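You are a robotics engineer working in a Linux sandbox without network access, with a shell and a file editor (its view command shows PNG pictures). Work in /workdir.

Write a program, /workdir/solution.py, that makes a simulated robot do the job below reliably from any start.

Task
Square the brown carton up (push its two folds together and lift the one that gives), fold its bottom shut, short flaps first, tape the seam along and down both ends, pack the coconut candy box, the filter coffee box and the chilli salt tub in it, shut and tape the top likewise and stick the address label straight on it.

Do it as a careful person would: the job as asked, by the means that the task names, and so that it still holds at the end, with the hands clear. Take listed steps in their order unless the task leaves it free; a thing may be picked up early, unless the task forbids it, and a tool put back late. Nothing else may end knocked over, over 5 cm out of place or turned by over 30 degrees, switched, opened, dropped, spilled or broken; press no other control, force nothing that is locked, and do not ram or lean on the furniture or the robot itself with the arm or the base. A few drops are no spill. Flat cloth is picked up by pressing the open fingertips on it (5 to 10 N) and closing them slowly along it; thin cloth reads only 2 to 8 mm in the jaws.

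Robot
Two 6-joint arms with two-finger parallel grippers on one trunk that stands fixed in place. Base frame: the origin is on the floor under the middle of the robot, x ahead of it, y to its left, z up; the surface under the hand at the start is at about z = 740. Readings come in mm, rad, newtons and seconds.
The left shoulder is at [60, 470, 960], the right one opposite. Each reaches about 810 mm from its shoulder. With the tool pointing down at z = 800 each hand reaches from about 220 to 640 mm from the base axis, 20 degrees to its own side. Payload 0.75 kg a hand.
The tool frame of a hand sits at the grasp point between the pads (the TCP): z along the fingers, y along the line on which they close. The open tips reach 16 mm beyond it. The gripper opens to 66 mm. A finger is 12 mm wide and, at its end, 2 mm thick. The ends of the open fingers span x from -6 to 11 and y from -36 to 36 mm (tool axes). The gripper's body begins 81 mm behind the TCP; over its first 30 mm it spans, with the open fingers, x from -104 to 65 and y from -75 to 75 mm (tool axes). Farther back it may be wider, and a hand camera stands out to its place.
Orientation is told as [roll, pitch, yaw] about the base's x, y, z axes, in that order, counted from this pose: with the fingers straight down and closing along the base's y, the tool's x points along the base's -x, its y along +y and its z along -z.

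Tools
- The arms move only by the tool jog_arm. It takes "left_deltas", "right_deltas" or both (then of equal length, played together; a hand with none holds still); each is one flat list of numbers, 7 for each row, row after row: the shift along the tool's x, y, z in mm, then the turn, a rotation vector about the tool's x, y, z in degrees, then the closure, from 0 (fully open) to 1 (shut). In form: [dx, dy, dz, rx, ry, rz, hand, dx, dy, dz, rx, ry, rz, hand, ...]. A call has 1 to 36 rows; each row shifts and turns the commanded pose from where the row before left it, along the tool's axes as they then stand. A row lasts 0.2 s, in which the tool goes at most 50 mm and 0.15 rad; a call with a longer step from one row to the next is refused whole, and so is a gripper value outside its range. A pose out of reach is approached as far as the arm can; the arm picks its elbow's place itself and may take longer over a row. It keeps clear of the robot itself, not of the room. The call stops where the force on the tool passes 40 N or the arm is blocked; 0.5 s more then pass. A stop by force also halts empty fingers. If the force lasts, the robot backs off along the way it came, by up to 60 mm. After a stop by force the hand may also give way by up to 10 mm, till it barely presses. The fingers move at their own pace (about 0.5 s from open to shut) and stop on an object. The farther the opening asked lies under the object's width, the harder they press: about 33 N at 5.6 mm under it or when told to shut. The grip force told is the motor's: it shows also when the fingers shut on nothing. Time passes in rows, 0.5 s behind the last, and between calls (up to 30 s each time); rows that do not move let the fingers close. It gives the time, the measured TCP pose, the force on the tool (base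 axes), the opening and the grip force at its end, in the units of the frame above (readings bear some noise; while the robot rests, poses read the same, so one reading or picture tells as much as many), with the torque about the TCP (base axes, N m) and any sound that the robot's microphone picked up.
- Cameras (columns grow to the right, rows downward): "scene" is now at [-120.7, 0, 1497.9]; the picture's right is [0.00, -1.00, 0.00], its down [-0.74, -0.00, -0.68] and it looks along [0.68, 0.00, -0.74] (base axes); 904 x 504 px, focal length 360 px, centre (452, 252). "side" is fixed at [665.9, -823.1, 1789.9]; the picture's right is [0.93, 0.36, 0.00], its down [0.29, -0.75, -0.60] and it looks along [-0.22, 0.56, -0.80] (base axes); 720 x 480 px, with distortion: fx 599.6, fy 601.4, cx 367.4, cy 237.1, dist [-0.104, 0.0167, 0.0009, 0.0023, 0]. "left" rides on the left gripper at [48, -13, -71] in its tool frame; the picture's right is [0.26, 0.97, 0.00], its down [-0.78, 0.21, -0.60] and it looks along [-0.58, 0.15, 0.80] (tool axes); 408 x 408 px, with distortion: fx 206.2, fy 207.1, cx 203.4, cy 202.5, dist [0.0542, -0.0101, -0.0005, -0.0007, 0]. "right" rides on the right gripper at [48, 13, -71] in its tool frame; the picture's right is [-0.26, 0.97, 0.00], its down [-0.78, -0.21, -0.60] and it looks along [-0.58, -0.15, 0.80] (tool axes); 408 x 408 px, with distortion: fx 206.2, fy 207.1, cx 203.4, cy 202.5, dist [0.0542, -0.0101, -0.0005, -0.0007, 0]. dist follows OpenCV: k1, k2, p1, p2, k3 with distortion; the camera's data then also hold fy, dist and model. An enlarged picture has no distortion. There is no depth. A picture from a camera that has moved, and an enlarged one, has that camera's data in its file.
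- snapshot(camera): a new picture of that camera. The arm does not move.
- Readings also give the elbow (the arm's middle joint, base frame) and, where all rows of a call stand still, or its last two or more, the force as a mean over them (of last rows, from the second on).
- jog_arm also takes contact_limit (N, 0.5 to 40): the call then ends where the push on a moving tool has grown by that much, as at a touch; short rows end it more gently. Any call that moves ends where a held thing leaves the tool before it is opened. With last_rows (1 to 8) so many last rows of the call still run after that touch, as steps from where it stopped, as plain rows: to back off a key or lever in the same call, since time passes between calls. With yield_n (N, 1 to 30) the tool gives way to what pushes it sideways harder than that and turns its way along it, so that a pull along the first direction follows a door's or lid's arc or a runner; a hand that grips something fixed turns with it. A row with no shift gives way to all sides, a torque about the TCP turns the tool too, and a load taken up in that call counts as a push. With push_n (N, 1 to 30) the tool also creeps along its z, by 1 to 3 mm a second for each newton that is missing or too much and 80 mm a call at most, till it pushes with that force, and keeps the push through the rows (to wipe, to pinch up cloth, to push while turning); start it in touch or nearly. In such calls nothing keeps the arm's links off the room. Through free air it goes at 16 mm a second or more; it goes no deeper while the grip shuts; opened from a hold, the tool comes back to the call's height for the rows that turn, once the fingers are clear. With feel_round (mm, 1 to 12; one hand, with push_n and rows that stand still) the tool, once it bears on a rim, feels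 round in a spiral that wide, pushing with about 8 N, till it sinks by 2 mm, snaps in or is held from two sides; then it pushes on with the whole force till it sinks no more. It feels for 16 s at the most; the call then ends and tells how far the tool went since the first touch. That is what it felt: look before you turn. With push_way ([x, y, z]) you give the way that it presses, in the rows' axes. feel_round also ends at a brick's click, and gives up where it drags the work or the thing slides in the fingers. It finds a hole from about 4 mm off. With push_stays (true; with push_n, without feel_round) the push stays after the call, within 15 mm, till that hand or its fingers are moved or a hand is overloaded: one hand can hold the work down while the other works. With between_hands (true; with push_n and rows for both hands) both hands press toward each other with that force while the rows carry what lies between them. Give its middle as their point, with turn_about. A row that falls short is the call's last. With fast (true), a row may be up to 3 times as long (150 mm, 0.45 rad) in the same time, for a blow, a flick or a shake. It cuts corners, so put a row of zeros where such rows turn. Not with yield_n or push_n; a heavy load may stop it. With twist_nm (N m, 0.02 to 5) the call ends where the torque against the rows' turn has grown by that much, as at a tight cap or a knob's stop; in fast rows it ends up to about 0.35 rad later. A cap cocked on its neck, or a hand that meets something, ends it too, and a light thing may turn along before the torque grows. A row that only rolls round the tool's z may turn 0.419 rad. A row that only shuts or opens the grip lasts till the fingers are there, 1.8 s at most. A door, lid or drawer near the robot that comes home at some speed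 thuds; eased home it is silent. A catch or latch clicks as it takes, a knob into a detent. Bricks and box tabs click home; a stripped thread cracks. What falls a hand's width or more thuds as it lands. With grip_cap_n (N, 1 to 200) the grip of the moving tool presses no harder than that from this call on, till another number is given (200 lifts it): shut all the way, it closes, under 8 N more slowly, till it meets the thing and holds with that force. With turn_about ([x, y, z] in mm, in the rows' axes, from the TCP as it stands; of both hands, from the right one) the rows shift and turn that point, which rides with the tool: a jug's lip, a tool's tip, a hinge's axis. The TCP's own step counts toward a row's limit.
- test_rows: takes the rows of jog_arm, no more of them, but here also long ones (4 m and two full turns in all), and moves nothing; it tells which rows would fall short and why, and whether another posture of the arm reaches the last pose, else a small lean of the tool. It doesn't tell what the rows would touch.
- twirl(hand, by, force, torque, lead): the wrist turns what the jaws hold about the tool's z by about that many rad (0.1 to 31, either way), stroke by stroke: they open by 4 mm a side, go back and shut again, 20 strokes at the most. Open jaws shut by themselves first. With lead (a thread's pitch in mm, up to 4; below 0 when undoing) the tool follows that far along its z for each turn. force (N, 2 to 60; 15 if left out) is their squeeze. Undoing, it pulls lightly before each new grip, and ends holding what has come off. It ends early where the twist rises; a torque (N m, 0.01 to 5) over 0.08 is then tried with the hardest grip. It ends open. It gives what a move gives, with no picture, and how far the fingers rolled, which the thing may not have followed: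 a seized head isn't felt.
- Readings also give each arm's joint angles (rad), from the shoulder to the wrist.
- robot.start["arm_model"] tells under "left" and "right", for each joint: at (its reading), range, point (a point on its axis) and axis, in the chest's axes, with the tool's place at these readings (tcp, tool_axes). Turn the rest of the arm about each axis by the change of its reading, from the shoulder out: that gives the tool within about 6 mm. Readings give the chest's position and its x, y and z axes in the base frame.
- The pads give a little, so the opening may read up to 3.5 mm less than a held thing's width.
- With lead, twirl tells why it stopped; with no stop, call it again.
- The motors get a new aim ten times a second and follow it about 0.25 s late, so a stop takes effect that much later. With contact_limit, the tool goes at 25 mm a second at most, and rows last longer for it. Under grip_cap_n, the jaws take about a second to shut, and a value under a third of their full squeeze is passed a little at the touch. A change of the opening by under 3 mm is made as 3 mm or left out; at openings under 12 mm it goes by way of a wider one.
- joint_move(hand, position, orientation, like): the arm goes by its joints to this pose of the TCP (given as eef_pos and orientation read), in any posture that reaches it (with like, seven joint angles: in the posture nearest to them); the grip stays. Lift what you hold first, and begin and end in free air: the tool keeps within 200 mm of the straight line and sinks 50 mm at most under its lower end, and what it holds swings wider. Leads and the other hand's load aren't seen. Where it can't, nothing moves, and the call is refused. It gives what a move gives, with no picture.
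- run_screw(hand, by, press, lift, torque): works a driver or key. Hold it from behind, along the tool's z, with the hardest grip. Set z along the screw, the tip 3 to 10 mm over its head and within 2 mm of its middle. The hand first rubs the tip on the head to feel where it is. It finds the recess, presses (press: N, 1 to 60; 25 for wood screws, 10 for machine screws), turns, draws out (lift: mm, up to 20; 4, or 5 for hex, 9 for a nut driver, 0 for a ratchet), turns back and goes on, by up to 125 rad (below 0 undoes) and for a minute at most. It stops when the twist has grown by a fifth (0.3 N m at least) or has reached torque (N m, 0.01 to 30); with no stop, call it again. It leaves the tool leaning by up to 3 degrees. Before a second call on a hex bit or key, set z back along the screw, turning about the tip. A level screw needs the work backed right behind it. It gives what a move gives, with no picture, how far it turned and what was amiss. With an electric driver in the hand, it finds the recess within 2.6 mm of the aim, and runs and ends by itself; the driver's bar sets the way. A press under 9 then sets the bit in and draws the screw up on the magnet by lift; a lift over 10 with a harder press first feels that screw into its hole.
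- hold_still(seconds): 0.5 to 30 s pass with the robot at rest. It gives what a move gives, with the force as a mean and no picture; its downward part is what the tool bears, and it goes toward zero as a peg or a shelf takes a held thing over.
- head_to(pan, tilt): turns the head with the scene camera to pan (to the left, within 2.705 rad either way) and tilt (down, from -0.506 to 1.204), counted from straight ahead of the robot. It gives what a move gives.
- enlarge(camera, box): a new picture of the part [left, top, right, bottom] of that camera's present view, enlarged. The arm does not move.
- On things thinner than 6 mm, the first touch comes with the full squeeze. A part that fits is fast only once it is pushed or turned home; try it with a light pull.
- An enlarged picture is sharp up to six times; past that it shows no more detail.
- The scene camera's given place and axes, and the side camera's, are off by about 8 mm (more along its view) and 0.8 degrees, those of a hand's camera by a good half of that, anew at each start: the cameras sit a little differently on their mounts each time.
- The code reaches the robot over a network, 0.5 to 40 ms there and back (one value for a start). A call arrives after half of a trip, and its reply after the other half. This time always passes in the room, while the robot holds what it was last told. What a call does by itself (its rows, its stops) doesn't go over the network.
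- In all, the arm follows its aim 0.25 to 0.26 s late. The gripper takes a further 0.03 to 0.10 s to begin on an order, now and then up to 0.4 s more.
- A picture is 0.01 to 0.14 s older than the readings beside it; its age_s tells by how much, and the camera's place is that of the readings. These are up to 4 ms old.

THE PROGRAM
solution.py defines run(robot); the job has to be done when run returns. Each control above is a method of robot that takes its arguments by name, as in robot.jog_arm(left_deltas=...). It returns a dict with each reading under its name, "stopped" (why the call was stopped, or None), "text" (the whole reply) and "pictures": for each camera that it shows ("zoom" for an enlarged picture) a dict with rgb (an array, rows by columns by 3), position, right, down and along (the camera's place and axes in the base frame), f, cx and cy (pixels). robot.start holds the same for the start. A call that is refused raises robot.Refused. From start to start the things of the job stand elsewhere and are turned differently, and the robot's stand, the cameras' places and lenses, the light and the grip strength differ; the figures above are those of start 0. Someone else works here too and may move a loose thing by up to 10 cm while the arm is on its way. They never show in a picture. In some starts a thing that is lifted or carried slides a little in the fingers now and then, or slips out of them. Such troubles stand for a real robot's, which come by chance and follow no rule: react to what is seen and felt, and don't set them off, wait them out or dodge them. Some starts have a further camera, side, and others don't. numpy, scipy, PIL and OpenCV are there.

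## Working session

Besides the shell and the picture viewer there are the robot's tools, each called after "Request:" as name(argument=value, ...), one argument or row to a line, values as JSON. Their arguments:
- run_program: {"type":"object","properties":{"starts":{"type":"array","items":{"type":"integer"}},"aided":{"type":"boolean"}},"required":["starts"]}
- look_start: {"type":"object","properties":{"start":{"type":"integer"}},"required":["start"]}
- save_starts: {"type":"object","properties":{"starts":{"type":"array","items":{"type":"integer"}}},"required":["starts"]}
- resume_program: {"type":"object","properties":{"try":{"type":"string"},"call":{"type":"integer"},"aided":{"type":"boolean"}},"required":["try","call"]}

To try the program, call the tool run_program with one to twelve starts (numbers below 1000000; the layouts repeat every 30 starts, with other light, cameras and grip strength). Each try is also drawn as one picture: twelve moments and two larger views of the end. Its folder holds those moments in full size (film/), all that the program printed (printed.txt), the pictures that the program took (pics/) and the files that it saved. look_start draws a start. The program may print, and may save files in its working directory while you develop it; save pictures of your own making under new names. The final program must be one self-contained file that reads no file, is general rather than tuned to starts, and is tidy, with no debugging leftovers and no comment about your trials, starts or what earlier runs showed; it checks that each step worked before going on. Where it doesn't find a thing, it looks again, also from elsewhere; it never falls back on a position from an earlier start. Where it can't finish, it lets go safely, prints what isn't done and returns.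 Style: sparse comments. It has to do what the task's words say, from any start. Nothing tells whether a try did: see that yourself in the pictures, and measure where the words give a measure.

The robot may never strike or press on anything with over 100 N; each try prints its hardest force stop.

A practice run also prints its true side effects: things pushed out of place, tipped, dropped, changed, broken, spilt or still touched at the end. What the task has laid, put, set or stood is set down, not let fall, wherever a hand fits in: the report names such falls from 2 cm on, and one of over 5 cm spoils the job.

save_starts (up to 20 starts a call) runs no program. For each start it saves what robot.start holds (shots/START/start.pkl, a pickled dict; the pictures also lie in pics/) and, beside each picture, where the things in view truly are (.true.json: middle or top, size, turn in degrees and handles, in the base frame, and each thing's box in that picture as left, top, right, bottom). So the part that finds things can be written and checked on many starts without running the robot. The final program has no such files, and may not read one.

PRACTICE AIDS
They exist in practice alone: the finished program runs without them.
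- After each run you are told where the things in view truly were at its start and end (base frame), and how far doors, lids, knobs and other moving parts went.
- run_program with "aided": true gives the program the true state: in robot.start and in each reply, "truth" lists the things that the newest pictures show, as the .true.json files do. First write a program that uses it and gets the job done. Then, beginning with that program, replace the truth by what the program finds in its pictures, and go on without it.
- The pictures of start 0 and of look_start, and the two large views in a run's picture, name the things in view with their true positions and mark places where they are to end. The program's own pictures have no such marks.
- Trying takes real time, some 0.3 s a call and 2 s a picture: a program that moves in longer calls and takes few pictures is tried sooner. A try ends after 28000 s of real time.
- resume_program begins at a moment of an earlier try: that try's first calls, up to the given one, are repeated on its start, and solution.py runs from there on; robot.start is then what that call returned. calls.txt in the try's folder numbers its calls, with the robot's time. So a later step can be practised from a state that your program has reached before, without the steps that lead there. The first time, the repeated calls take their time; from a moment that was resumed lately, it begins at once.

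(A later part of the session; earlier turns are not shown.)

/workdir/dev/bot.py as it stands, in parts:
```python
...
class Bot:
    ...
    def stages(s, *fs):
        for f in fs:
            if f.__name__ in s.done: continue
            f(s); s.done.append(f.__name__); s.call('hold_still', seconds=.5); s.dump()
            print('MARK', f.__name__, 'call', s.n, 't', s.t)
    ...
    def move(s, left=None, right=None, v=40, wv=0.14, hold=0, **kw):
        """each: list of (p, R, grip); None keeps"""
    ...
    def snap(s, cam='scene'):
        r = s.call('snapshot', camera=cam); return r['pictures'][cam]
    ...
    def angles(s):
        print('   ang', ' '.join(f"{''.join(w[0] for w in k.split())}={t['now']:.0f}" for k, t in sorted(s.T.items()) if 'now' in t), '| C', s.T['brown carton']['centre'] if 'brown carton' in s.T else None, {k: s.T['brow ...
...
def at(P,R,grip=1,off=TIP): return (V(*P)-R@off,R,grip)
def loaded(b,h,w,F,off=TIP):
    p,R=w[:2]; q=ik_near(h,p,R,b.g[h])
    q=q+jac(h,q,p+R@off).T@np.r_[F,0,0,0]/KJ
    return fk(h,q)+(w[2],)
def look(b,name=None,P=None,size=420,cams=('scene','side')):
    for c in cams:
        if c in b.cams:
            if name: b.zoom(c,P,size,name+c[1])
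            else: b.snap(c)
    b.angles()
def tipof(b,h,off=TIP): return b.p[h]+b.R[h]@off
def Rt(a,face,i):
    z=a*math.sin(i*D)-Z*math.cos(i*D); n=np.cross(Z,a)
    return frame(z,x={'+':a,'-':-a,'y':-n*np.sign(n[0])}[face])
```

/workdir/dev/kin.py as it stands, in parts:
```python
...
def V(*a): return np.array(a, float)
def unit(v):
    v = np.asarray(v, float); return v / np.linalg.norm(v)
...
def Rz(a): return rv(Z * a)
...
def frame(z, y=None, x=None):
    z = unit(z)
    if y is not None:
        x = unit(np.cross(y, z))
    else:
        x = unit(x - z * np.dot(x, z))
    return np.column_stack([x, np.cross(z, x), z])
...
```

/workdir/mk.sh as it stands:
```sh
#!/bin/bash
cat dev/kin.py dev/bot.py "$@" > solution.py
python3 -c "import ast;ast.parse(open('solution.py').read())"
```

Request:
run_program(
  starts=[16],
  aided=true,
)

```text
start 16: the program crashed; ended at 80 s after 56 calls; force stops 0; side effects: none; picture: runs/020_start16/film.png
truly, at the start (base frame, mm): brown carton middle [450.0, -120.0, 742.0], turned -90.0 degrees; coconut candy box middle [414.0, 209.0, 757.0], turned 0.0 degrees; brown carton inside top [405.0, -120.0, 823.0], turned -90.0 degrees; filter coffee box middle [431.0, 281.0, 760.0], turned 179.0 degrees; chilli salt tub middle [314.0, 302.0, 763.0], turned 32.0 degrees; address label middle [555.0, 160.0, 815.0], turned -90.0 degrees; brown carton left bottom flap middle [363.0, -90.0, 748.0], turned to 0.0 degrees (shut 90.0, open 0.0); brown carton front bottom flap middle [359.0, -120.0, 742.0], turned to 0.0 degrees (shut 90.0, open 0.0); brown carton left wall middle [450.0, -90.0, 748.0], turned to 2.0 degrees (shut 90.0, open 0.0); brown carton back bottom flap middle [359.0, -280.0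, 751.0], turned to 0.0 degrees (shut 90.0, open 0.0); brown carton left top flap middle [537.0, -90.0, 748.0], turned to 0.0 degrees (shut 90.0, open 0.0); brown carton back wall middle [450.0, -280.0, 751.0], turned to 178.0 degrees (shut 90.0, open 0.0); brown carton right bottom flap middle [363.0, -310.0, 745.0], turned to -0.0 degrees (shut 90.0, open 0.0); brown carton front top flap middle [541.0, -120.0, 742.0], turned to 0.0 degrees (shut 90.0, open 0.0); label feeder middle [581.0, 160.0, 777.0], turned -90.0 degrees; brown carton right wall middle [450.0, -310.0, 745.0], turned to 2.0 degrees (shut 90.0, open 0.0)
truly, at the end (base frame, mm): brown carton middle [481.0, -57.0, 742.0], turned -61.0 degrees; coconut candy box middle [414.0, 209.0, 757.0], turned 0.0 degrees; brown carton inside top [442.0, -79.0, 823.0], turned -61.0 degrees; filter coffee box middle [431.0, 281.0, 760.0], turned 179.0 degrees; chilli salt tub middle [314.0, 302.0, 763.0], turned 32.0 degrees; address label middle [555.0, 160.0, 815.0], turned -90.0 degrees; brown carton left wall middle [466.0, -31.0, 748.0], turned to 2.0 degrees (shut 90.0, open 0.0); brown carton right wall middle [574.0, -223.0, 745.0], turned to 2.0 degrees (shut 90.0, open 0.0); brown carton right bottom flap middle [498.0, -266.0, 745.0], turned to 0.2 degrees (shut 90.0, open 0.0); brown carton left bottom flap middle [390.0, -74.0, 748.0], turned to 0.0 degrees (shut 90.0, open 0.0); brown carton back wall middle [559.0, -197.0, 751.0], turned to 178.0 degrees (shut 90.0, open 0.0); brown carton left top flap middle [542.0, 12.0, 749.0], turned to -0.5 degrees (shut 90.0, open 0.0); brown carton back bottom flap middle [480.0, -242.0, 751.0], turned to 0.2 degrees (shut 90.0, open 0.0); brown carton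 front bottom flap middle [401.0, -102.0, 742.0], turned to 0.3 degrees (shut 90.0, open 0.0); brown carton right top flap middle [650.0, -180.0, 745.0], turned to 0.3 degrees (shut 90.0, open 0.0); brown carton front top flap middle [560.0, -13.0, 742.0], turned to 0.2 degrees (shut 90.0, open 0.0)
truly, parts that move: brown carton left bottom flap turns from 90 (shut) to 0 (open) degrees: 0 at the start, -0.2 to 0 on the way, 0 at the end; brown carton front bottom flap turns from 90 (shut) to 0 (open) degrees: 0 at the start, 0 to 0.5 on the way, 0.3 at the end; brown carton left wall turns from 90 (shut) to 0 (open) degrees: 2 at the start, 2 to 11.2 on the way, 2 at the end; brown carton back bottom flap turns from 90 (shut) to 0 (open) degrees: 0 at the start, 0 to 0.2 on the way, 0.2 at the end; brown carton left top flap turns from 90 (shut) to 0 (open) degrees: 0 at the start, -0.5 to 0 on the way, -0.5 at the end; brown carton back wall turns from 90 (shut) to 0 (open) degrees: 178 at the start, 168.8 to 178 on the way, 178 at the end; brown carton right bottom flap turns from 90 (shut) to 0 (open) degrees: -0 at the start, -0 to 0.4 on the way, 0.2 at the end; brown carton front top flap turns from 90 (shut) to 0 (open) degrees: 0 at the start, 0 to 0.5 on the way, 0.2 at the end
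  met [ 9.44 -0.38 -0.35] [ 1.75 -9.66 -0.17] 733.7472038781527 747.4032962025742 {'left': array([-12.5,  15. ,  10.8]), 'right': array([ -8.3, -13.1,  17.7])}
y [34 34] - [30  2] ['15/6N:11/0']
  met [10.18 -0.09 -0.14] [  5.69 -11.92   0.27] 733.7865157404444 745.5204890041641 {'left': array([-10.4,  14.5,   9.9]), 'right': array([ -4.9, -15.4,  17.7])}
STOPPED 21 stopped in row 5 (left hand): the arm was blocked (hand on something outside); the commanded pose is now the measured one
y [36 14] - [22 22] ['13/30N:2/5', '20/13N:2/5', '1/-4N:2/4']
  met [ 4.78 -3.14 -0.22] [  4.91 -10.92  -0.3 ] 734.8819332681111 745.534237658344 {'left': array([-7.6,  9.4,  7.5]), 'right': array([ -5.1, -11.8,  13.8])}
y [34 34] y [34  6] ['12/7N:2/5', '18/14N:2/6', '24/18N:2/5']
  met [ 9.7   2.84 -0.4 ] [  6.35 -14.2    0.05] 737.3236530406064 746.9735538200857 {'left': array([-7.9, 10.7,  7.5]), 'right': array([ -8.8, -14.7,  20.4])}
+ [28 28] - [30  2] ['2/-3N:2/0', '-1/-0N:2/0', '2/1N:2/0']
  met [ 6.81 -0.4   4.4 ] [-46.06  -5.32   2.93] 747.1843548552696 762.0197542967745 {'left': array([-9.2, 11.9,  3. ]), 'right': array([23.2,  3.4, -5.5])}
Traceback (most recent call last):
  File "solution.py", line 252, in run
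    b=Bot(robot); b.stages(trials)
                  ~~~~~~~~^^^^^^^^
  File "solution.py", line 91, in stages
    f(s); s.done.append(f.__name__); s.call('hold_still', seconds=.5); s.dump()
    ~^^^
  File "solution.py", line 242, in trials
    for h in (0,35): L,R=pose(10,h,0); b.move(left=L,right=R,v=10)
                         ~~~~^^^^^^^^
  File "solution.py", line 241, in pose
    return loaded(b,'left',at(Lp-Z*4,Rt(a,lf,li[0]+u*(li[1]-li[0]))),a*f),loaded(b,'right',at(P,Rt(-a,rf,ri[0]+u*(ri[1]-ri[0]))),unit(Lp-P)*f)
                                                                          ~~~~~~^^^^^^^^^^^^^^^^^^^^^^^^^^^^^^^^^^^^^^^^^^^^^^^^^^^^^^^^^^^^^^
  File "solution.py", line 216, in loaded
    q=q+jac(h,q,p+R@off).T@np.r_[F,0,0,0]/KJ
        ~~~^^^^^^^^^^^^^
  File "solution.py", line 56, in jac
    p, R, e, w = fk(side, g, True)
                 ~~^^^^^^^^^^^^^^^
  File "solution.py", line 32, in fk
    R = Rz(g[0]) @ Ry(g[1]); e = SH[side] + R @ UP
           ~^^^
TypeError: 'NoneType' object is not subscriptable
```

```bash
cd /workdir; cat > dev/e6.py <<'E'
def crack(b):
    b.snap();C=b.T['brown carton']; a=Rz(C['yaw']*D)@X; O=V(*C['centre'][:2],740)
    Lp=O-a*113; Rp=O+a*274; RL=Rt(a,'y',24); RR=Rt(-a,'-',28)
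    b.move(left=at(Lp-a*18+Z*50,RL),right=at(Rp+a*18+Z*50,RR))
    b.move(left=at(Lp-a*18-Z*10,RL),right=at(Rp+a*18-Z*4,RR),v=15)
    Lp[2]=tipof(b,'left')[2]; Rp[2]=tipof(b,'right')[2]
    b.move(left=at(Lp+a*8-Z*6,RL),right=at(Rp-a*8-Z*3,RR),v=10)
    print('  met',tipof(b,'left')-Lp,tipof(b,'right')-Rp,Lp[2],Rp[2],b.F)
    def pose(f,h,i):
        P=Rp+Z*h-a*h*h/760
        return dict(left=loaded(b,'left',at(Lp-Z*4,RL),a*f),right=loaded(b,'right',at(P,Rt(-a,'-',i)),unit(Lp-P)*f))
    for h in (0,35): b.move(**pose(10,h,28),v=10)
    for i in range(28,-8,-3):
        b.move(**pose(16,35,i),v=10,wv=.05); b.snap('left'); th=b.T['left wall']['now']
        print(i,'%.0f'%(math.asin(-b.R['right'][:,2]@a)/D),f"{b.F['right']@a:.0f}/{-b.F['left']@a:.0f}N:{th:.1f}/{b.T['brown carton']['tilt']}",end=' | ')
        if th>8: break
    print(); b.sq=(Lp,Rp,a,RL)
def arc(b):
    Lp,Rp,a,RL=b.sq; B=Rp-a*164
    def go(f,th,i,v=12,r=162):
        e=a*math.cos(th*D)+Z*math.sin(th*D); P=B+e*r+(a*math.sin(th*D)-Z*math.cos(th*D))*0
        b.move(left=loaded(b,'left',at(Lp-Z*4,RL),a*f),right=loaded(b,'right',at(P,Rt(-a,'-',i)),unit(Lp-P)*f),v=v,hold=1)
        b.snap(); print(f,th,'err',(tipof(b,'left')-Lp).round(),(tipof(b,'right')-P).round(),b.F['left'].round(),b.F['right'].round(),end=''); b.angles()
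    go(12,25,15); go(8,40,15); go(6,55,15)
    go(0,45,15,r=175); go(0,30,15,r=185); go(0,15,15,r=185)
    go(6,30,15); go(6,45,15); go(5,60,15); go(5,72,15); look(b,'a1',B+Z*80)
    go(0,55,15,r=175); go(0,40,15,r=185); go(0,25,15,r=185)
def run(robot):
    b=Bot(robot); b.stages(crack,arc)
E
./mk.sh dev/e6.py
```

```text
(no output)
```

Request:
run_program(
  starts=[10,16],
  aided=true,
)

```text
start 10: the program ran to its end; ended at 33 s after 38 calls; force stops 0; side effects: none; picture: runs/021_start10/film.png
truly, at the start (base frame, mm): brown carton middle [450.0, -70.0, 742.0], turned -90.0 degrees; coconut candy box middle [433.0, 153.0, 757.0], turned 78.0 degrees; brown carton inside top [405.0, -70.0, 823.0], turned -90.0 degrees; filter coffee box middle [309.0, 340.0, 760.0], turned -100.0 degrees; chilli salt tub middle [482.0, 348.0, 763.0], turned 55.0 degrees; address label middle [555.0, 210.0, 815.0], turned -90.0 degrees; brown carton left bottom flap middle [363.0, -40.0, 748.0], turned to 0.0 degrees (shut 90.0, open 0.0); brown carton front bottom flap middle [359.0, -70.0, 742.0], turned to 0.0 degrees (shut 90.0, open 0.0); brown carton left wall middle [450.0, -40.0, 748.0], turned to 2.0 degrees (shut 90.0, open 0.0); brown carton back bottom flap middle [359.0, -230.0, 751.0], turned to 0.0 degrees (shut 90.0, open 0.0); brown carton back wall middle [450.0, -230.0, 751.0], turned to 178.0 degrees (shut 90.0, open 0.0); brown carton right bottom flap middle [363.0, -260.0, 745.0], turned to -0.0 degrees (shut 90.0, open 0.0); brown carton right wall middle [450.0, -260.0, 745.0], turned to 2.0 degrees (shut 90.0, open 0.0); brown carton left top flap middle [537.0, -40.0, 748.0], turned to 0.0 degrees (shut 90.0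, open 0.0); brown carton front top flap middle [541.0, -70.0, 742.0], turned to 0.0 degrees (shut 90.0, open 0.0); label feeder middle [581.0, 210.0, 777.0], turned -90.0 degrees
truly, at the end (base frame, mm): brown carton middle [445.0, -83.0, 742.0], turned -92.0 degrees; coconut candy box middle [433.0, 153.0, 757.0], turned 77.0 degrees; brown carton inside top [401.0, -82.0, 823.0], turned -92.0 degrees; filter coffee box middle [309.0, 340.0, 760.0], turned -100.0 degrees; chilli salt tub middle [482.0, 348.0, 763.0], turned 55.0 degrees; address label middle [555.0, 210.0, 815.0], turned -90.0 degrees; brown carton left wall middle [447.0, -50.0, 766.0], turned to 14.8 degrees (shut 90.0, open 0.0); brown carton right wall middle [438.0, -271.0, 762.0], turned to 14.8 degrees (shut 90.0, open 0.0); brown carton back wall middle [439.0, -238.0, 786.0], turned to 165.2 degrees (shut 90.0, open 0.0); brown carton right top flap middle [525.0, -275.0, 762.0], turned to -0.0 degrees (shut 90.0, open 0.0); brown carton left bottom flap middle [359.0, -47.0, 766.0], turned to -0.0 degrees (shut 90.0, open 0.0); brown carton left top flap middle [534.0, -54.0, 766.0], turned to 0.0 degrees (shut 90.0, open 0.0); brown carton back top flap middle [530.0, -242.0, 786.0], turned to 0.0 degrees (shut 90.0, open 0.0); brown carton right bottom flap middle [350.0, -267.0, 762.0], turned to -0.0 degrees (shut 90.0, open 0.0); red tape gun middle [469.0, -486.0, 769.0], turned 10.0 degrees; brown carton front bottom flap middle [354.0, -80.0, 742.0], turned to 0.0 degrees (shut 90.0, open 0.0)
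truly, parts that move: brown carton left bottom flap turns from 90 (shut) to 0 (open) degrees: 0 at the start, 0 to 0 on the way, -0 at the end; brown carton front bottom flap turns from 90 (shut) to 0 (open) degrees: 0 at the start, 0 to 0 on the way, 0 at the end; brown carton left wall turns from 90 (shut) to 0 (open) degrees: 2 at the start, 2 to 53.6 on the way, 14.8 at the end; brown carton back bottom flap turns from 90 (shut) to 0 (open) degrees: 0 at the start, 0 to 0 on the way, -0 at the end; brown carton back wall turns from 90 (shut) to 0 (open) degrees: 178 at the start, 126.4 to 178 on the way, 165.2 at the end; brown carton right bottom flap turns from 90 (shut) to 0 (open) degrees: -0 at the start, -0 to -0 on the way, -0 at the end; brown carton right wall turns from 90 (shut) to 0 (open) degrees: 2 at the start, 2 to 53.6 on the way, 14.8 at the end; brown carton left top flap turns from 90 (shut) to 0 (open) degrees: 0 at the start, 0 to 0 on the way, 0 at the end
': -91.0, 'tilt': 0}
8 40 err [ 7. -0. -2.] [-3. -4. -8.] [1. 8. 1.] [ -1. -10.  -2.]   ang bbf=-0 btf=0 bw=143 fbf=0 ftf=0 lbf=-0 ltf=0 lw=37 rbf=-0 rtf=-0 rw=37 | C [447.0, -66.0, 742.0] {'yaw': -91.0, 'tilt': 0}
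6 55 err [ 7. -0. -2.] [-2. -3. -4.] [ 5.  3. -1.] [-2. -8. -0.]   ang bbf=-0 btf=0 bw=126 fbf=0 ftf=0 lbf=-0 ltf=0 lw=54 rbf=-0 rtf=-0 rw=54 | C [447.0, -67.0, 742.0] {'yaw': -91.0, 'tilt': 0}
0 45 err [ 7.  1. -2.] [-0.  3. -4.] [ 5. -3.  1.] [ 8.  3. -0.]   ang bbf=-0 btf=0 bw=142 fbf=0 ftf=0 lbf=-0 ltf=0 lw=38 rbf=-0 rtf=-0 rw=38 | C [444.0, -66.0, 749.0] {'yaw': -93.0, 'tilt': 4}
0 30 err [ 7.  1. -2.] [2. 5. 4.] [ 4. -4.  2.] [2. 1. 3.]   ang bbf=-0 btf=0 bw=153 fbf=0 ftf=0 lbf=-0 ltf=0 lw=27 rbf=-0 rtf=-0 rw=27 | C [446.0, -82.0, 749.0] {'yaw': -92.0, 'tilt': 4}
0 15 err [ 7.  1. -2.] [2. 7. 4.] [ 2. -3.  0.] [1. 1. 3.]   ang bbf=-0 btf=0 bw=165 fbf=0 ftf=0 lbf=-0 ltf=0 lw=15 rbf=-0 rtf=-0 rw=15 | C [445.0, -83.0, 742.0] {'yaw': -92.0, 'tilt': 0}
6 30 err [ -7. -12.  -0.] [-11.  14.  -8.] [-7.  8.  3.] [-2. -1. -7.]   ang bbf=-0 btf=0 bw=165 fbf=0 ftf=0 lbf=-0 ltf=0 lw=15 rbf=-0 rtf=-0 rw=15 | C [445.0, -83.0, 742.0] {'yaw': -92.0, 'tilt': 0}
6 45 err [ -7. -12.  -0.] [-9. 12. -9.] [-7.  7.  2.] [ 2.  1. -4.]   ang bbf=-0 btf=0 bw=165 fbf=0 ftf=0 lbf=-0 ltf=0 lw=15 rbf=-0 rtf=-0 rw=15 | C [445.0, -83.0, 742.0] {'yaw': -92.0, 'tilt': 0}
5 60 err [ -7. -12.  -0.] [ -8.  10. -11.] [-1.  0.  2.] [ 0. -1. -6.]   ang bbf=-0 btf=0 bw=165 fbf=0 ftf=0 lbf=-0 ltf=0 lw=15 rbf=-0 rtf=-0 rw=15 | C [445.0, -83.0, 742.0] {'yaw': -92.0, 'tilt': 0}
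5 72 err [ -7. -12.  -0.] [-8.  9. -4.] [-0.  1.  1.] [-7. -4. -2.]   ang bbf=-0 btf=0 bw=165 fbf=0 ftf=0 lbf=-0 ltf=0 lw=15 rbf=-0 rtf=-0 rw=15 | C [445.0, -83.0, 742.0] {'yaw': -92.0, 'tilt': 0}
   ang bbf=-0 btf=0 bw=165 fbf=0 ftf=0 lbf=-0 ltf=0 lw=15 rbf=-0 rtf=-0 rw=15 | C [445.0, -83.0, 742.0] {'yaw': -92.0, 'tilt': 0}
0 55 err [-3. -6. -2.] [-1.  3. -5.] [ 2. -4.  3.] [10.  5. -2.]   ang bbf=-0 btf=0 bw=165 fbf=0 ftf=0 lbf=-0 ltf=0 lw=15 rbf=-0 rtf=-0 rw=15 | C [445.0, -83.0, 742.0] {'yaw': -92.0, 'tilt': 0}
0 40 err [-3. -6. -2.] [ 1.  3. -1.] [ 3. -4.  3.] [5. 2. 1.]   ang bbf=-0 btf=0 bw=165 fbf=0 ftf=0 lbf=-0 ltf=0 lw=15 rbf=-0 rtf=-0 rw=15 | C [445.0, -83.0, 742.0] {'yaw': -92.0, 'tilt': 0}
0 25 err [-3. -6. -2.] [2. 6. 5.] [ 3. -4.  2.] [2. 2. 3.]   ang bbf=-0 btf=0 bw=165 fbf=0 ftf=0 lbf=-0 ltf=0 lw=15 rbf=-0 rtf=-0 rw=15 | C [445.0, -83.0, 742.0] {'yaw': -92.0, 'tilt': 0}
MARK arc call 38 t 32.7

start 16: the program ran to its end; ended at 36 s after 44 calls; force stops 0; side effects: none; picture: runs/021_start16/film.png
truly, at the start (base frame, mm): brown carton middle [450.0, -120.0, 742.0], turned -90.0 degrees; coconut candy box middle [414.0, 209.0, 757.0], turned 0.0 degrees; brown carton inside top [405.0, -120.0, 823.0], turned -90.0 degrees; filter coffee box middle [431.0, 281.0, 760.0], turned 179.0 degrees; chilli salt tub middle [314.0, 302.0, 763.0], turned 32.0 degrees; address label middle [555.0, 160.0, 815.0], turned -90.0 degrees; brown carton left bottom flap middle [363.0, -90.0, 748.0], turned to 0.0 degrees (shut 90.0, open 0.0); brown carton front bottom flap middle [359.0, -120.0, 742.0], turned to 0.0 degrees (shut 90.0, open 0.0); brown carton left wall middle [450.0, -90.0, 748.0], turned to 2.0 degrees (shut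 90.0, open 0.0); brown carton back bottom flap middle [359.0, -280.0, 751.0], turned to 0.0 degrees (shut 90.0, open 0.0); brown carton left top flap middle [537.0, -90.0, 748.0], turned to 0.0 degrees (shut 90.0, open 0.0); brown carton back wall middle [450.0, -280.0, 751.0], turned to 178.0 degrees (shut 90.0, open 0.0); brown carton right bottom flap middle [363.0, -310.0, 745.0], turned to -0.0 degrees (shut 90.0, open 0.0); brown carton front top flap middle [541.0, -120.0, 742.0], turned to 0.0 degrees (shut 90.0, open 0.0); label feeder middle [581.0, 160.0, 777.0], turned -90.0 degrees; brown carton right wall middle [450.0, -310.0, 745.0], turned to 2.0 degrees (shut 90.0, open 0.0)
truly, at the end (base frame, mm): brown carton middle [444.0, -135.0, 742.0], turned -86.0 degrees; coconut candy box middle [414.0, 209.0, 757.0], turned 0.0 degrees; brown carton inside top [400.0, -138.0, 823.0], turned -86.0 degrees; filter coffee box middle [431.0, 281.0, 760.0], turned 179.0 degrees; chilli salt tub middle [314.0, 302.0, 763.0], turned 32.0 degrees; address label middle [555.0, 160.0, 815.0], turned -90.0 degrees; brown carton left wall middle [442.0, -103.0, 764.0], turned to 13.5 degrees (shut 90.0, open 0.0); brown carton right wall middle [456.0, -323.0, 761.0], turned to 13.5 degrees (shut 90.0, open 0.0); brown carton left top flap middle [529.0, -97.0, 764.0], turned to -0.0 degrees (shut 90.0, open 0.0); brown carton back wall middle [454.0, -291.0, 783.0], turned to 166.5 degrees (shut 90.0, open 0.0); brown carton right bottom flap middle [368.0, -329.0, 760.0], turned to -0.1 degrees (shut 90.0, open 0.0); brown carton left bottom flap middle [355.0, -108.0, 764.0], turned to -0.0 degrees (shut 90.0, open 0.0); brown carton back bottom flap middle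 [363.0, -296.0, 783.0], turned to 0.0 degrees (shut 90.0, open 0.0); brown carton right top flap middle [543.0, -318.0, 760.0], turned to -0.1 degrees (shut 90.0, open 0.0); brown carton front top flap middle [535.0, -130.0, 742.0], turned to 0.0 degrees (shut 90.0, open 0.0); brown carton back top flap middle [545.0, -285.0, 783.0], turned to 0.0 degrees (shut 90.0, open 0.0)
truly, parts that move: brown carton left bottom flap turns from 90 (shut) to 0 (open) degrees: 0 at the start, 0 to 0 on the way, -0 at the end; brown carton front bottom flap turns from 90 (shut) to 0 (open) degrees: 0 at the start, 0 to 0 on the way, 0 at the end; brown carton left wall turns from 90 (shut) to 0 (open) degrees: 2 at the start, 2 to 57.8 on the way, 13.5 at the end; brown carton back bottom flap turns from 90 (shut) to 0 (open) degrees: 0 at the start, 0 to 0 on the way, 0 at the end; brown carton left top flap turns from 90 (shut) to 0 (open) degrees: 0 at the start, 0 to 0 on the way, -0 at the end; brown carton back wall turns from 90 (shut) to 0 (open) degrees: 178 at the start, 122.2 to 178 on the way, 166.5 at the end; brown carton right bottom flap turns from 90 (shut) to 0 (open) degrees: -0 at the start, -0.1 to -0 on the way, -0.1 at the end; brown carton front top flap turns from 90 (shut) to 0 (open) degrees: 0 at the start, 0 to 0 on the way, 0 at the end
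}
8 40 err [ 9. -1. -0.] [-3. -2. -5.] [8. 3. 2.] [ -2. -11.  -1.]   ang bbf=-0 btf=0 bw=138 fbf=0 ftf=0 lbf=-0 ltf=0 lw=42 rbf=-0 rtf=-0 rw=42 | C [450.0, -120.0, 742.0] {'yaw': -90.0, 'tilt': 0}
6 55 err [ 9. -1. -0.] [-2. -0. -4.] [2. 6. 1.] [-3. -8.  1.]   ang bbf=-0 btf=0 bw=122 fbf=0 ftf=0 lbf=-0 ltf=0 lw=58 rbf=-0 rtf=-0 rw=58 | C [451.0, -121.0, 742.0] {'yaw': -90.0, 'tilt': 0}
0 45 err [ 9. -1. -0.] [ 1.  2. -3.] [ 9. -8.  1.] [ 9.  1. -1.]   ang bbf=-0 btf=0 bw=141 fbf=0 ftf=0 lbf=-0 ltf=0 lw=39 rbf=-0 rtf=-0 rw=39 | C [451.0, -120.0, 751.0] {'yaw': -90.0, 'tilt': 5}
0 30 err [ 9. -1. -0.] [2. 5. 4.] [ 9. -8.  2.] [3. 0. 4.]   ang bbf=0 btf=0 bw=166 fbf=0 ftf=0 lbf=-0 ltf=-0 lw=14 rbf=-0 rtf=-0 rw=14 | C [451.0, -120.0, 742.0] {'yaw': -90.0, 'tilt': 0}
0 15 err [ 9. -1. -0.] [3. 6. 4.] [ 8. -6.  1.] [2. 2. 4.]   ang bbf=0 btf=0 bw=166 fbf=0 ftf=0 lbf=-0 ltf=-0 lw=14 rbf=-0 rtf=-0 rw=14 | C [451.0, -120.0, 742.0] {'yaw': -90.0, 'tilt': 0}
6 30 err [ -9. -16.   0.] [-9. 14. -8.] [ 5. -5. -1.] [-1.  0. -5.]   ang bbf=0 btf=0 bw=166 fbf=0 ftf=0 lbf=-0 ltf=-0 lw=14 rbf=-0 rtf=-0 rw=14 | C [444.0, -135.0, 742.0] {'yaw': -86.0, 'tilt': 0}
6 45 err [-10. -16.   0.] [-9. 13. -9.] [ 4. -4.  0.] [-2. -1. -6.]   ang bbf=0 btf=0 bw=166 fbf=0 ftf=0 lbf=-0 ltf=-0 lw=14 rbf=-0 rtf=-0 rw=14 | C [444.0, -135.0, 742.0] {'yaw': -86.0, 'tilt': 0}
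5 60 err [-10. -16.   0.] [ -9.  10. -10.] [ 4. -4. -0.] [-0. -1. -6.]   ang bbf=0 btf=0 bw=166 fbf=0 ftf=0 lbf=-0 ltf=-0 lw=14 rbf=-0 rtf=-0 rw=14 | C [444.0, -135.0, 742.0] {'yaw': -86.0, 'tilt': 0}
5 72 err [-10. -16.  -0.] [-8.  9. -6.] [ 4. -4. -0.] [-4. -3. -3.]   ang bbf=0 btf=0 bw=166 fbf=0 ftf=0 lbf=-0 ltf=-0 lw=14 rbf=-0 rtf=-0 rw=14 | C [444.0, -135.0, 742.0] {'yaw': -86.0, 'tilt': 0}
   ang bbf=0 btf=0 bw=166 fbf=0 ftf=0 lbf=-0 ltf=-0 lw=14 rbf=-0 rtf=-0 rw=14 | C [444.0, -135.0, 742.0] {'yaw': -86.0, 'tilt': 0}
0 55 err [-10. -14.  -0.] [-1.  4. -5.] [  5. -10.   2.] [10.  3. -0.]   ang bbf=0 btf=0 bw=166 fbf=0 ftf=0 lbf=-0 ltf=-0 lw=14 rbf=-0 rtf=-0 rw=14 | C [444.0, -135.0, 742.0] {'yaw': -86.0, 'tilt': 0}
0 40 err [-10. -14.  -0.] [1. 4. 2.] [  4. -10.   2.] [3. 1. 3.]   ang bbf=0 btf=0 bw=166 fbf=0 ftf=0 lbf=-0 ltf=-0 lw=14 rbf=-0 rtf=-0 rw=14 | C [444.0, -135.0, 742.0] {'yaw': -86.0, 'tilt': 0}
0 25 err [-10. -14.  -0.] [1. 5. 4.] [ 4. -9.  1.] [1. 1. 3.]   ang bbf=0 btf=0 bw=166 fbf=0 ftf=0 lbf=-0 ltf=-0 lw=14 rbf=-0 rtf=-0 rw=14 | C [444.0, -135.0, 742.0] {'yaw': -86.0, 'tilt': 0}
MARK arc call 44 t 36.5
```

```bash
cd /workdir; head -4 runs/021_start1?/printed.txt | cut -c1-300; ls -la --time-style=full-iso runs/021_start1?/{solution.py,film.png,state.pkl,printed.txt}
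```

```text
==> runs/021_start10/printed.txt <==
  met [ 7.81  1.64 -2.04] [-0.73 -4.4  -1.3 ] 744.0810972620746 737.945961122739 {'left': array([-8.6, 10.3,  5.5]), 'right': array([-10. , -11. ,  11.5])}
28 29 15/12N:12.6/0 | 
MARK crack call 9 t 9.8
12 25 err [ 7. -1. -2.] [-4. -1. -7.] [9. 5. 3.] [ -3. -14.  -4.]   ang bbf=-0 btf=0 bw=157 fbf=0 ftf=0 lbf=-0 ltf=0 lw=23 rbf=-0 rtf=-0 rw=23 | C [447.0, -66.0, 742.0] {'yaw': -91.0, 'tilt': 0}

==> runs/021_start16/printed.txt <==
  met [ 9.07 -0.63 -0.21] [ 2.36 -2.4   0.01] 734.082607153144 747.0349767053148 {'left': array([-13.8,  17.3,   9. ]), 'right': array([-5. , -7.1,  9.2])}
28 29 21/9N:2.0/5 | 25 27 20/11N:2.0/5 | 22 24 19/9N:2.0/5 | 19 21 20/11N:13.1/0 | 
MARK crack call 15 t 13.2
12 25 err [10. -1. -1.] [-5. -3. -6.] [ 7.  7. -0.] [ -3. -16.  -1.]   ang bbf=-0 btf=0 bw=154 fbf=0 ftf=0 lbf=-0 ltf=0 lw=26 rbf=-0 rtf=-0 rw=26 | C [450.0, -120.0, 742.0] {'yaw': -91.0, 'tilt': 0}
-rw-r--r-- 1 agent agent 1246347 1970-01-01 00:00:00.000000000 +0000 runs/021_start10/film.png
-rw-r--r-- 1 agent agent    2877 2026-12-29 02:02:46.243874399 +0000 runs/021_start10/printed.txt
-rw-r--r-- 1 agent agent   12681 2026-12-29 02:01:50.812678866 +0000 runs/021_start10/solution.py
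-rw-r--r-- 1 agent agent  152118 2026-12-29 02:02:46.243874399 +0000 runs/021_start10/state.pkl
-rw-r--r-- 1 agent agent 1174152 1970-01-01 00:00:00.000000000 +0000 runs/021_start16/film.png
-rw-r--r-- 1 agent agent    2963 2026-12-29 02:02:56.527874832 +0000 runs/021_start16/printed.txt
-rw-r--r-- 1 agent agent   12681 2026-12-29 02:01:50.950044164 +0000 runs/021_start16/solution.py
-rw-r--r-- 1 agent agent  173286 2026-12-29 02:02:56.527874832 +0000 runs/021_start16/state.pkl
```

```bash
cd /workdir
cat > dev/s1.py <<'E'
def crack(b):
    b.snap();C=b.T['brown carton']; a=Rz(C['yaw']*D)@X; O=V(*C['centre'][:2],740)
    Lp=O-a*113; Rp=O+a*274; RL=Rt(a,'y',24); RR=Rt(-a,'-',28)
    b.move(left=at(Lp-a*18+Z*50,RL),right=at(Rp+a*18+Z*50,RR))
    b.move(left=at(Lp-a*18-Z*10,RL),right=at(Rp+a*18-Z*4,RR),v=15)
    Lp[2]=tipof(b,'left')[2]; Rp[2]=tipof(b,'right')[2]
    b.move(left=at(Lp+a*8-Z*6,RL),right=at(Rp-a*8-Z*3,RR),v=10)
    B=Rp-a*164
    def pose(f,th,i,r=164):
        P=B+r*(a*math.cos(th*D)+Z*math.sin(th*D))
        return loaded(b,'left',at(Lp-Z*4,RL),a*f),loaded(b,'right',at(P,Rt(-a,'-',i)),unit(Lp-P)*f)
    def go(ws,**k):
        ws=[pose(*w) for w in ws]; b.move(left=[w[0] for w in ws],right=[w[1] for w in ws],**k)
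    go([(10,0,28),(10,12,28)],v=10)
    for k in range(4):
        go([(16+2*k,12,i) for i in (np.linspace(30,4,16)[::1-2*(k%2)])],wv=.05); b.snap('left')
        if b.T['left wall']['now']>8: break
    print('sweeps',k+1)
    go([(12,25,15),(8,40,15),(6,55,15),(5,66,15)],v=15); b.snap(); b.angles()
    go([(5,55,15),(4,40,15),(3,28,15),(0,24,15,185)],v=15)
    b.move(right=(b.cp['right']+a*20+Z*30,)); b.snap(); b.angles()
    b.sq=(Lp,Rp,a,RL); b.Fmin=0
def overfold(b):
    Lp,Rp,a,RL=b.sq; B=Rp-a*164+Z*3; n=np.cross(Z,a); w=40; th0=b.T['left wall']['now']
    def pose(th,i,dr=0):
        R=frame(-a*math.cos(i*D)-Z*math.sin(i*D),x=-n); t=max(th,i)*D
        s2=w*math.cos(i*D)/math.sin(t); e=a*math.cos(th*D)+Z*math.sin(th*D)
        off=V(3,-w/2,16)+R.T@(a*math.cos(t)+Z*math.sin(t))*s2
        return at(B+e*(163+dr)+Z*3,R,1-w/66,off),off,e
    p,off,e=pose(th0,62)
    b.move(right=(p[0]+a*30+Z*15,)+p[1:]); b.move(right=p,v=15)
    dr=0
    for th,f,fr in ((45,7,0),(58,6,6),(68,5,12),(68,0,14),(80,0,14),(92,0,12),(104,0,10),(116,0,8),(124,0,6),(130,0,5)):
        p,off,e=pose(th,55,dr); t=np.cross(n,e)*np.sign(np.cross(n,e)@-a)
        b.move(left=loaded(b,'left',at(Lp-Z*4,RL),a*f) if f else None,right=loaded(b,'right',p,t*4-e*fr,off),v=15)
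        Fr=b.F['right']@e; dr+=np.clip((Fr-fr)/3,-4,4) if fr else 0
        b.snap(); print(th,'Fr %.0f Ft %.0f dr %.1f'%(Fr,-b.F['right']@t,dr),(b.p['right']-p[0]).round(),end=''); b.angles()
        if (th,f)==(68,0): b.move(left=at(Lp-a*70+Z*150,Rt(a,'y',35)))
    look(b,'a2',B+Z*80)
    b.move(right=[pose(th,55,dr)[0] for th in (115,100,90)],v=15)
    b.move(right=(b.cp['right']+a*30+Z*40,)); b.snap(); b.angles()
E
cat > dev/e6.py <<'E'
def run(robot):
    b=Bot(robot); b.stages(crack,overfold)
E
./mk.sh dev/s1.py dev/e6.py
```

```text
(no output)
```

Request:
run_program(
  starts=[14],
  aided=true,
)

```text
start 14: the program ran to its end; ended at 40 s after 42 calls; force stops 1, the hardest at 43 N; side effects: none; picture: runs/022_start14/film.png
truly, at the start (base frame, mm): brown carton middle [400.0, -70.0, 742.0], turned -90.0 degrees; coconut candy box middle [340.0, 151.0, 757.0], turned -47.0 degrees; brown carton inside top [355.0, -70.0, 823.0], turned -90.0 degrees; filter coffee box middle [300.0, 336.0, 760.0], turned 100.0 degrees; chilli salt tub middle [428.0, 280.0, 763.0], turned 5.0 degrees; address label middle [505.0, 210.0, 815.0], turned -90.0 degrees; brown carton left bottom flap middle [313.0, -40.0, 748.0], turned to 0.0 degrees (shut 90.0, open 0.0); brown carton front bottom flap middle [309.0, -70.0, 742.0], turned to 0.0 degrees (shut 90.0, open 0.0); brown carton left wall middle [400.0, -40.0, 748.0], turned to 2.0 degrees (shut 90.0, open 0.0); brown carton back bottom flap middle [309.0, -230.0, 751.0], turned to 0.0 degrees (shut 90.0, open 0.0); brown carton back wall middle [400.0, -230.0, 751.0], turned to 178.0 degrees (shut 90.0, open 0.0); brown carton right bottom flap middle [313.0, -260.0, 745.0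], turned to -0.0 degrees (shut 90.0, open 0.0); brown carton left top flap middle [487.0, -40.0, 748.0], turned to 0.0 degrees (shut 90.0, open 0.0); brown carton front top flap middle [491.0, -70.0, 742.0], turned to 0.0 degrees (shut 90.0, open 0.0); brown carton right wall middle [400.0, -260.0, 745.0], turned to 2.0 degrees (shut 90.0, open 0.0); brown carton back top flap middle [491.0, -230.0, 751.0], turned to 0.0 degrees (shut 90.0, open 0.0)
truly, at the end (base frame, mm): brown carton middle [416.0, 36.0, 764.0], turned -94.0 degrees; coconut candy box middle [340.0, 151.0, 757.0], turned -47.0 degrees; brown carton inside top [371.0, 22.0, 844.0], turned -94.0 degrees; filter coffee box middle [300.0, 336.0, 760.0], turned 100.0 degrees; chilli salt tub middle [428.0, 280.0, 763.0], turned 5.0 degrees; address label middle [505.0, 210.0, 815.0], turned -90.0 degrees; brown carton left wall middle [418.0, 64.0, 801.0], turned to 19.4 degrees (shut 90.0, open 0.0); brown carton left bottom flap middle [331.0, 69.0, 801.0], turned to 0.1 degrees (shut 90.0, open 0.0); brown carton left top flap middle [505.0, 58.0, 801.0], turned to 0.1 degrees (shut 90.0, open 0.0); brown carton back wall middle [406.0, -124.0, 789.0], turned to 160.6 degrees (shut 90.0, open 0.0); brown carton front bottom flap middle [325.0, 41.0, 764.0], turned to 0.3 degrees (shut 90.0, open 0.0); brown carton back top flap middle [497.0, -129.0, 789.0], turned to 0.2 degrees (shut 90.0, open 0.0); brown carton right wall middle [404.0, -152.0, 752.0], turned to 19.4 degrees (shut 90.0, open 0.0); brown carton back bottom flap middle [315.0, -118.0, 789.0], turned to 0.1 degrees (shut 90.0, open 0.0); brown carton front top flap middle [507.0, 30.0, 765.0], turned to 0.7 degrees (shut 90.0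, open 0.0); brown carton right top flap middle [492.0, -157.0, 753.0], turned to 0.6 degrees (shut 90.0, open 0.0)
truly, parts that move: brown carton left bottom flap turns from 90 (shut) to 0 (open) degrees: 0 at the start, 0 to 0.1 on the way, 0.1 at the end; brown carton front bottom flap turns from 90 (shut) to 0 (open) degrees: 0 at the start, 0 to 0.3 on the way, 0.3 at the end; brown carton left wall turns from 90 (shut) to 0 (open) degrees: 2 at the start, 2 to 74.6 on the way, 19.4 at the end; brown carton back bottom flap turns from 90 (shut) to 0 (open) degrees: 0 at the start, 0 to 0.1 on the way, 0.1 at the end; brown carton back wall turns from 90 (shut) to 0 (open) degrees: 178 at the start, 105.4 to 178 on the way, 160.6 at the end; brown carton right bottom flap turns from 90 (shut) to 0 (open) degrees: -0 at the start, -0 to 1 on the way, 1 at the end; brown carton left top flap turns from 90 (shut) to 0 (open) degrees: 0 at the start, 0 to 0.1 on the way, 0.1 at the end; brown carton front top flap turns from 90 (shut) to 0 (open) degrees: 0 at the start, 0 to 0.7 on the way, 0.7 at the end
STOPPED 4 stopped in row 3 (left hand): the force on the tool passed its limit at 43 N (the readings are from after the stop); the commanded pose is now the measured one
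sweeps 1
   ang bbf=0 btf=0 bw=112 fbf=0 ftf=0 lbf=0 ltf=0 lw=68 rbf=-0 rtf=-0 rw=68 | C [405.0, -73.0, 742.0] {'yaw': -90.0, 'tilt': 0}
   ang bbf=0 btf=0 bw=161 fbf=0 ftf=0 lbf=0 ltf=0 lw=19 rbf=-0 rtf=-0 rw=19 | C [405.0, -73.0, 742.0] {'yaw': -90.0, 'tilt': 0}
MARK crack call 13 t 18.9
45 Fr -1 Ft 6 dr 0.0 [-2. -4. -5.]   ang bbf=0 btf=0 bw=135 fbf=0 ftf=0 lbf=0 ltf=0 lw=45 rbf=-0 rtf=-0 rw=45 | C [404.0, -75.0, 742.0] {'yaw': -90.0, 'tilt': 0}
58 Fr 3 Ft 5 dr -1.1 [-1. -4. -7.]   ang bbf=0 btf=0 bw=121 fbf=0 ftf=0 lbf=0 ltf=0 lw=59 rbf=-0 rtf=-0 rw=59 | C [404.0, -75.0, 742.0] {'yaw': -89.0, 'tilt': 0}
68 Fr 8 Ft 8 dr -2.4 [-1. -6. -9.]   ang bbf=0 btf=0 bw=113 fbf=0 ftf=0 lbf=0 ltf=0 lw=67 rbf=-0 rtf=-0 rw=67 | C [404.0, -75.0, 742.0] {'yaw': -89.0, 'tilt': 0}
68 Fr 12 Ft 5 dr -3.2 [-1. -5. -7.]   ang bbf=0 btf=0 bw=112 fbf=0 ftf=0 lbf=0 ltf=0 lw=68 rbf=-0 rtf=-0 rw=68 | C [404.0, -75.0, 742.0] {'yaw': -89.0, 'tilt': 0}
80 Fr 4 Ft 9 dr -6.6 [ -7.  -6. -15.]   ang bbf=0 btf=0 bw=122 fbf=0 ftf=0 lbf=0 ltf=0 lw=58 rbf=-0 rtf=-0 rw=58 | C [406.0, 20.0, 829.0] {'yaw': -89.0, 'tilt': 25}
92 Fr -1 Ft 7 dr -10.6 [ -8. -10. -19.]   ang bbf=0 btf=0 bw=105 fbf=0 ftf=0 lbf=0 ltf=0 lw=75 rbf=-0 rtf=-0 rw=75 | C [406.0, 27.0, 817.0] {'yaw': -88.0, 'tilt': 33}
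104 Fr -0 Ft 5 dr -14.0 [ -9.  -8. -18.]   ang bbf=0 btf=0 bw=160 fbf=0 ftf=0 lbf=0 ltf=0 lw=20 rbf=1 rtf=1 rw=20 | C [416.0, 35.0, 764.0] {'yaw': -94.0, 'tilt': 12}
116 Fr -0 Ft 4 dr -16.8 [ -5. -10. -17.]   ang bbf=0 btf=0 bw=161 fbf=0 ftf=0 lbf=0 ltf=0 lw=19 rbf=1 rtf=1 rw=19 | C [416.0, 36.0, 764.0] {'yaw': -94.0, 'tilt': 12}
124 Fr -1 Ft 5 dr -19.2 [ -4. -10. -15.]   ang bbf=0 btf=0 bw=161 fbf=0 ftf=0 lbf=0 ltf=0 lw=19 rbf=1 rtf=1 rw=19 | C [416.0, 36.0, 764.0] {'yaw': -94.0, 'tilt': 12}
130 Fr -1 Ft 6 dr -21.3 [ -4. -10. -14.]   ang bbf=0 btf=0 bw=161 fbf=0 ftf=0 lbf=0 ltf=0 lw=19 rbf=1 rtf=1 rw=19 | C [416.0, 36.0, 764.0] {'yaw': -94.0, 'tilt': 12}
   ang bbf=0 btf=0 bw=161 fbf=0 ftf=0 lbf=0 ltf=0 lw=19 rbf=1 rtf=1 rw=19 | C [416.0, 36.0, 764.0] {'yaw': -94.0, 'tilt': 12}
   ang bbf=0 btf=0 bw=161 fbf=0 ftf=1 lbf=0 ltf=0 lw=19 rbf=1 rtf=1 rw=19 | C [416.0, 36.0, 764.0] {'yaw': -94.0, 'tilt': 12}
MARK overfold call 42 t 39.8
```

```bash
cd /workdir; python3 - <<'E'
s=open('dev/s1.py').read()
s=s.replace("((45,7,0),(58,6,6),(68,5,12),(68,0,14),(80,0,14),(92,0,12),(104,0,10),(116,0,8),(124,0,6),(130,0,5))","((45,7,0),(58,6,6),(70,5,10),(80,4,10),(88,0,10),(98,0,9),(108,0,7),(118,0,5),(126,0,4))")
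s=s.replace("b.move(left=loaded(b,'left',at(Lp-Z*4,RL),a*f) if f else None,right=loaded(b,'right',p,t*4-e*fr,off),v=15)",
"b.move(left=loaded(b,'left',at(Lp-Z*4,Rt(a,'y',max(24,th-50))),a*f) if f else at(Lp-a*20+Z*10,Rt(a,'y',32)) if th==88 else None,right=loaded(b,'right',p,t*2-e*fr,off),v=15)")
s=s.replace("if (th,f)==(68,0): b.move(left=at(Lp-a*70+Z*150,Rt(a,'y',35)))","if th==88: b.move(left=at(Lp-a*110+Z*170,Rt(a,'y',35)))")
open('dev/s1.py','w').write(s)
E
./mk.sh dev/s1.py dev/e6.py
```

```text
(no output)
```

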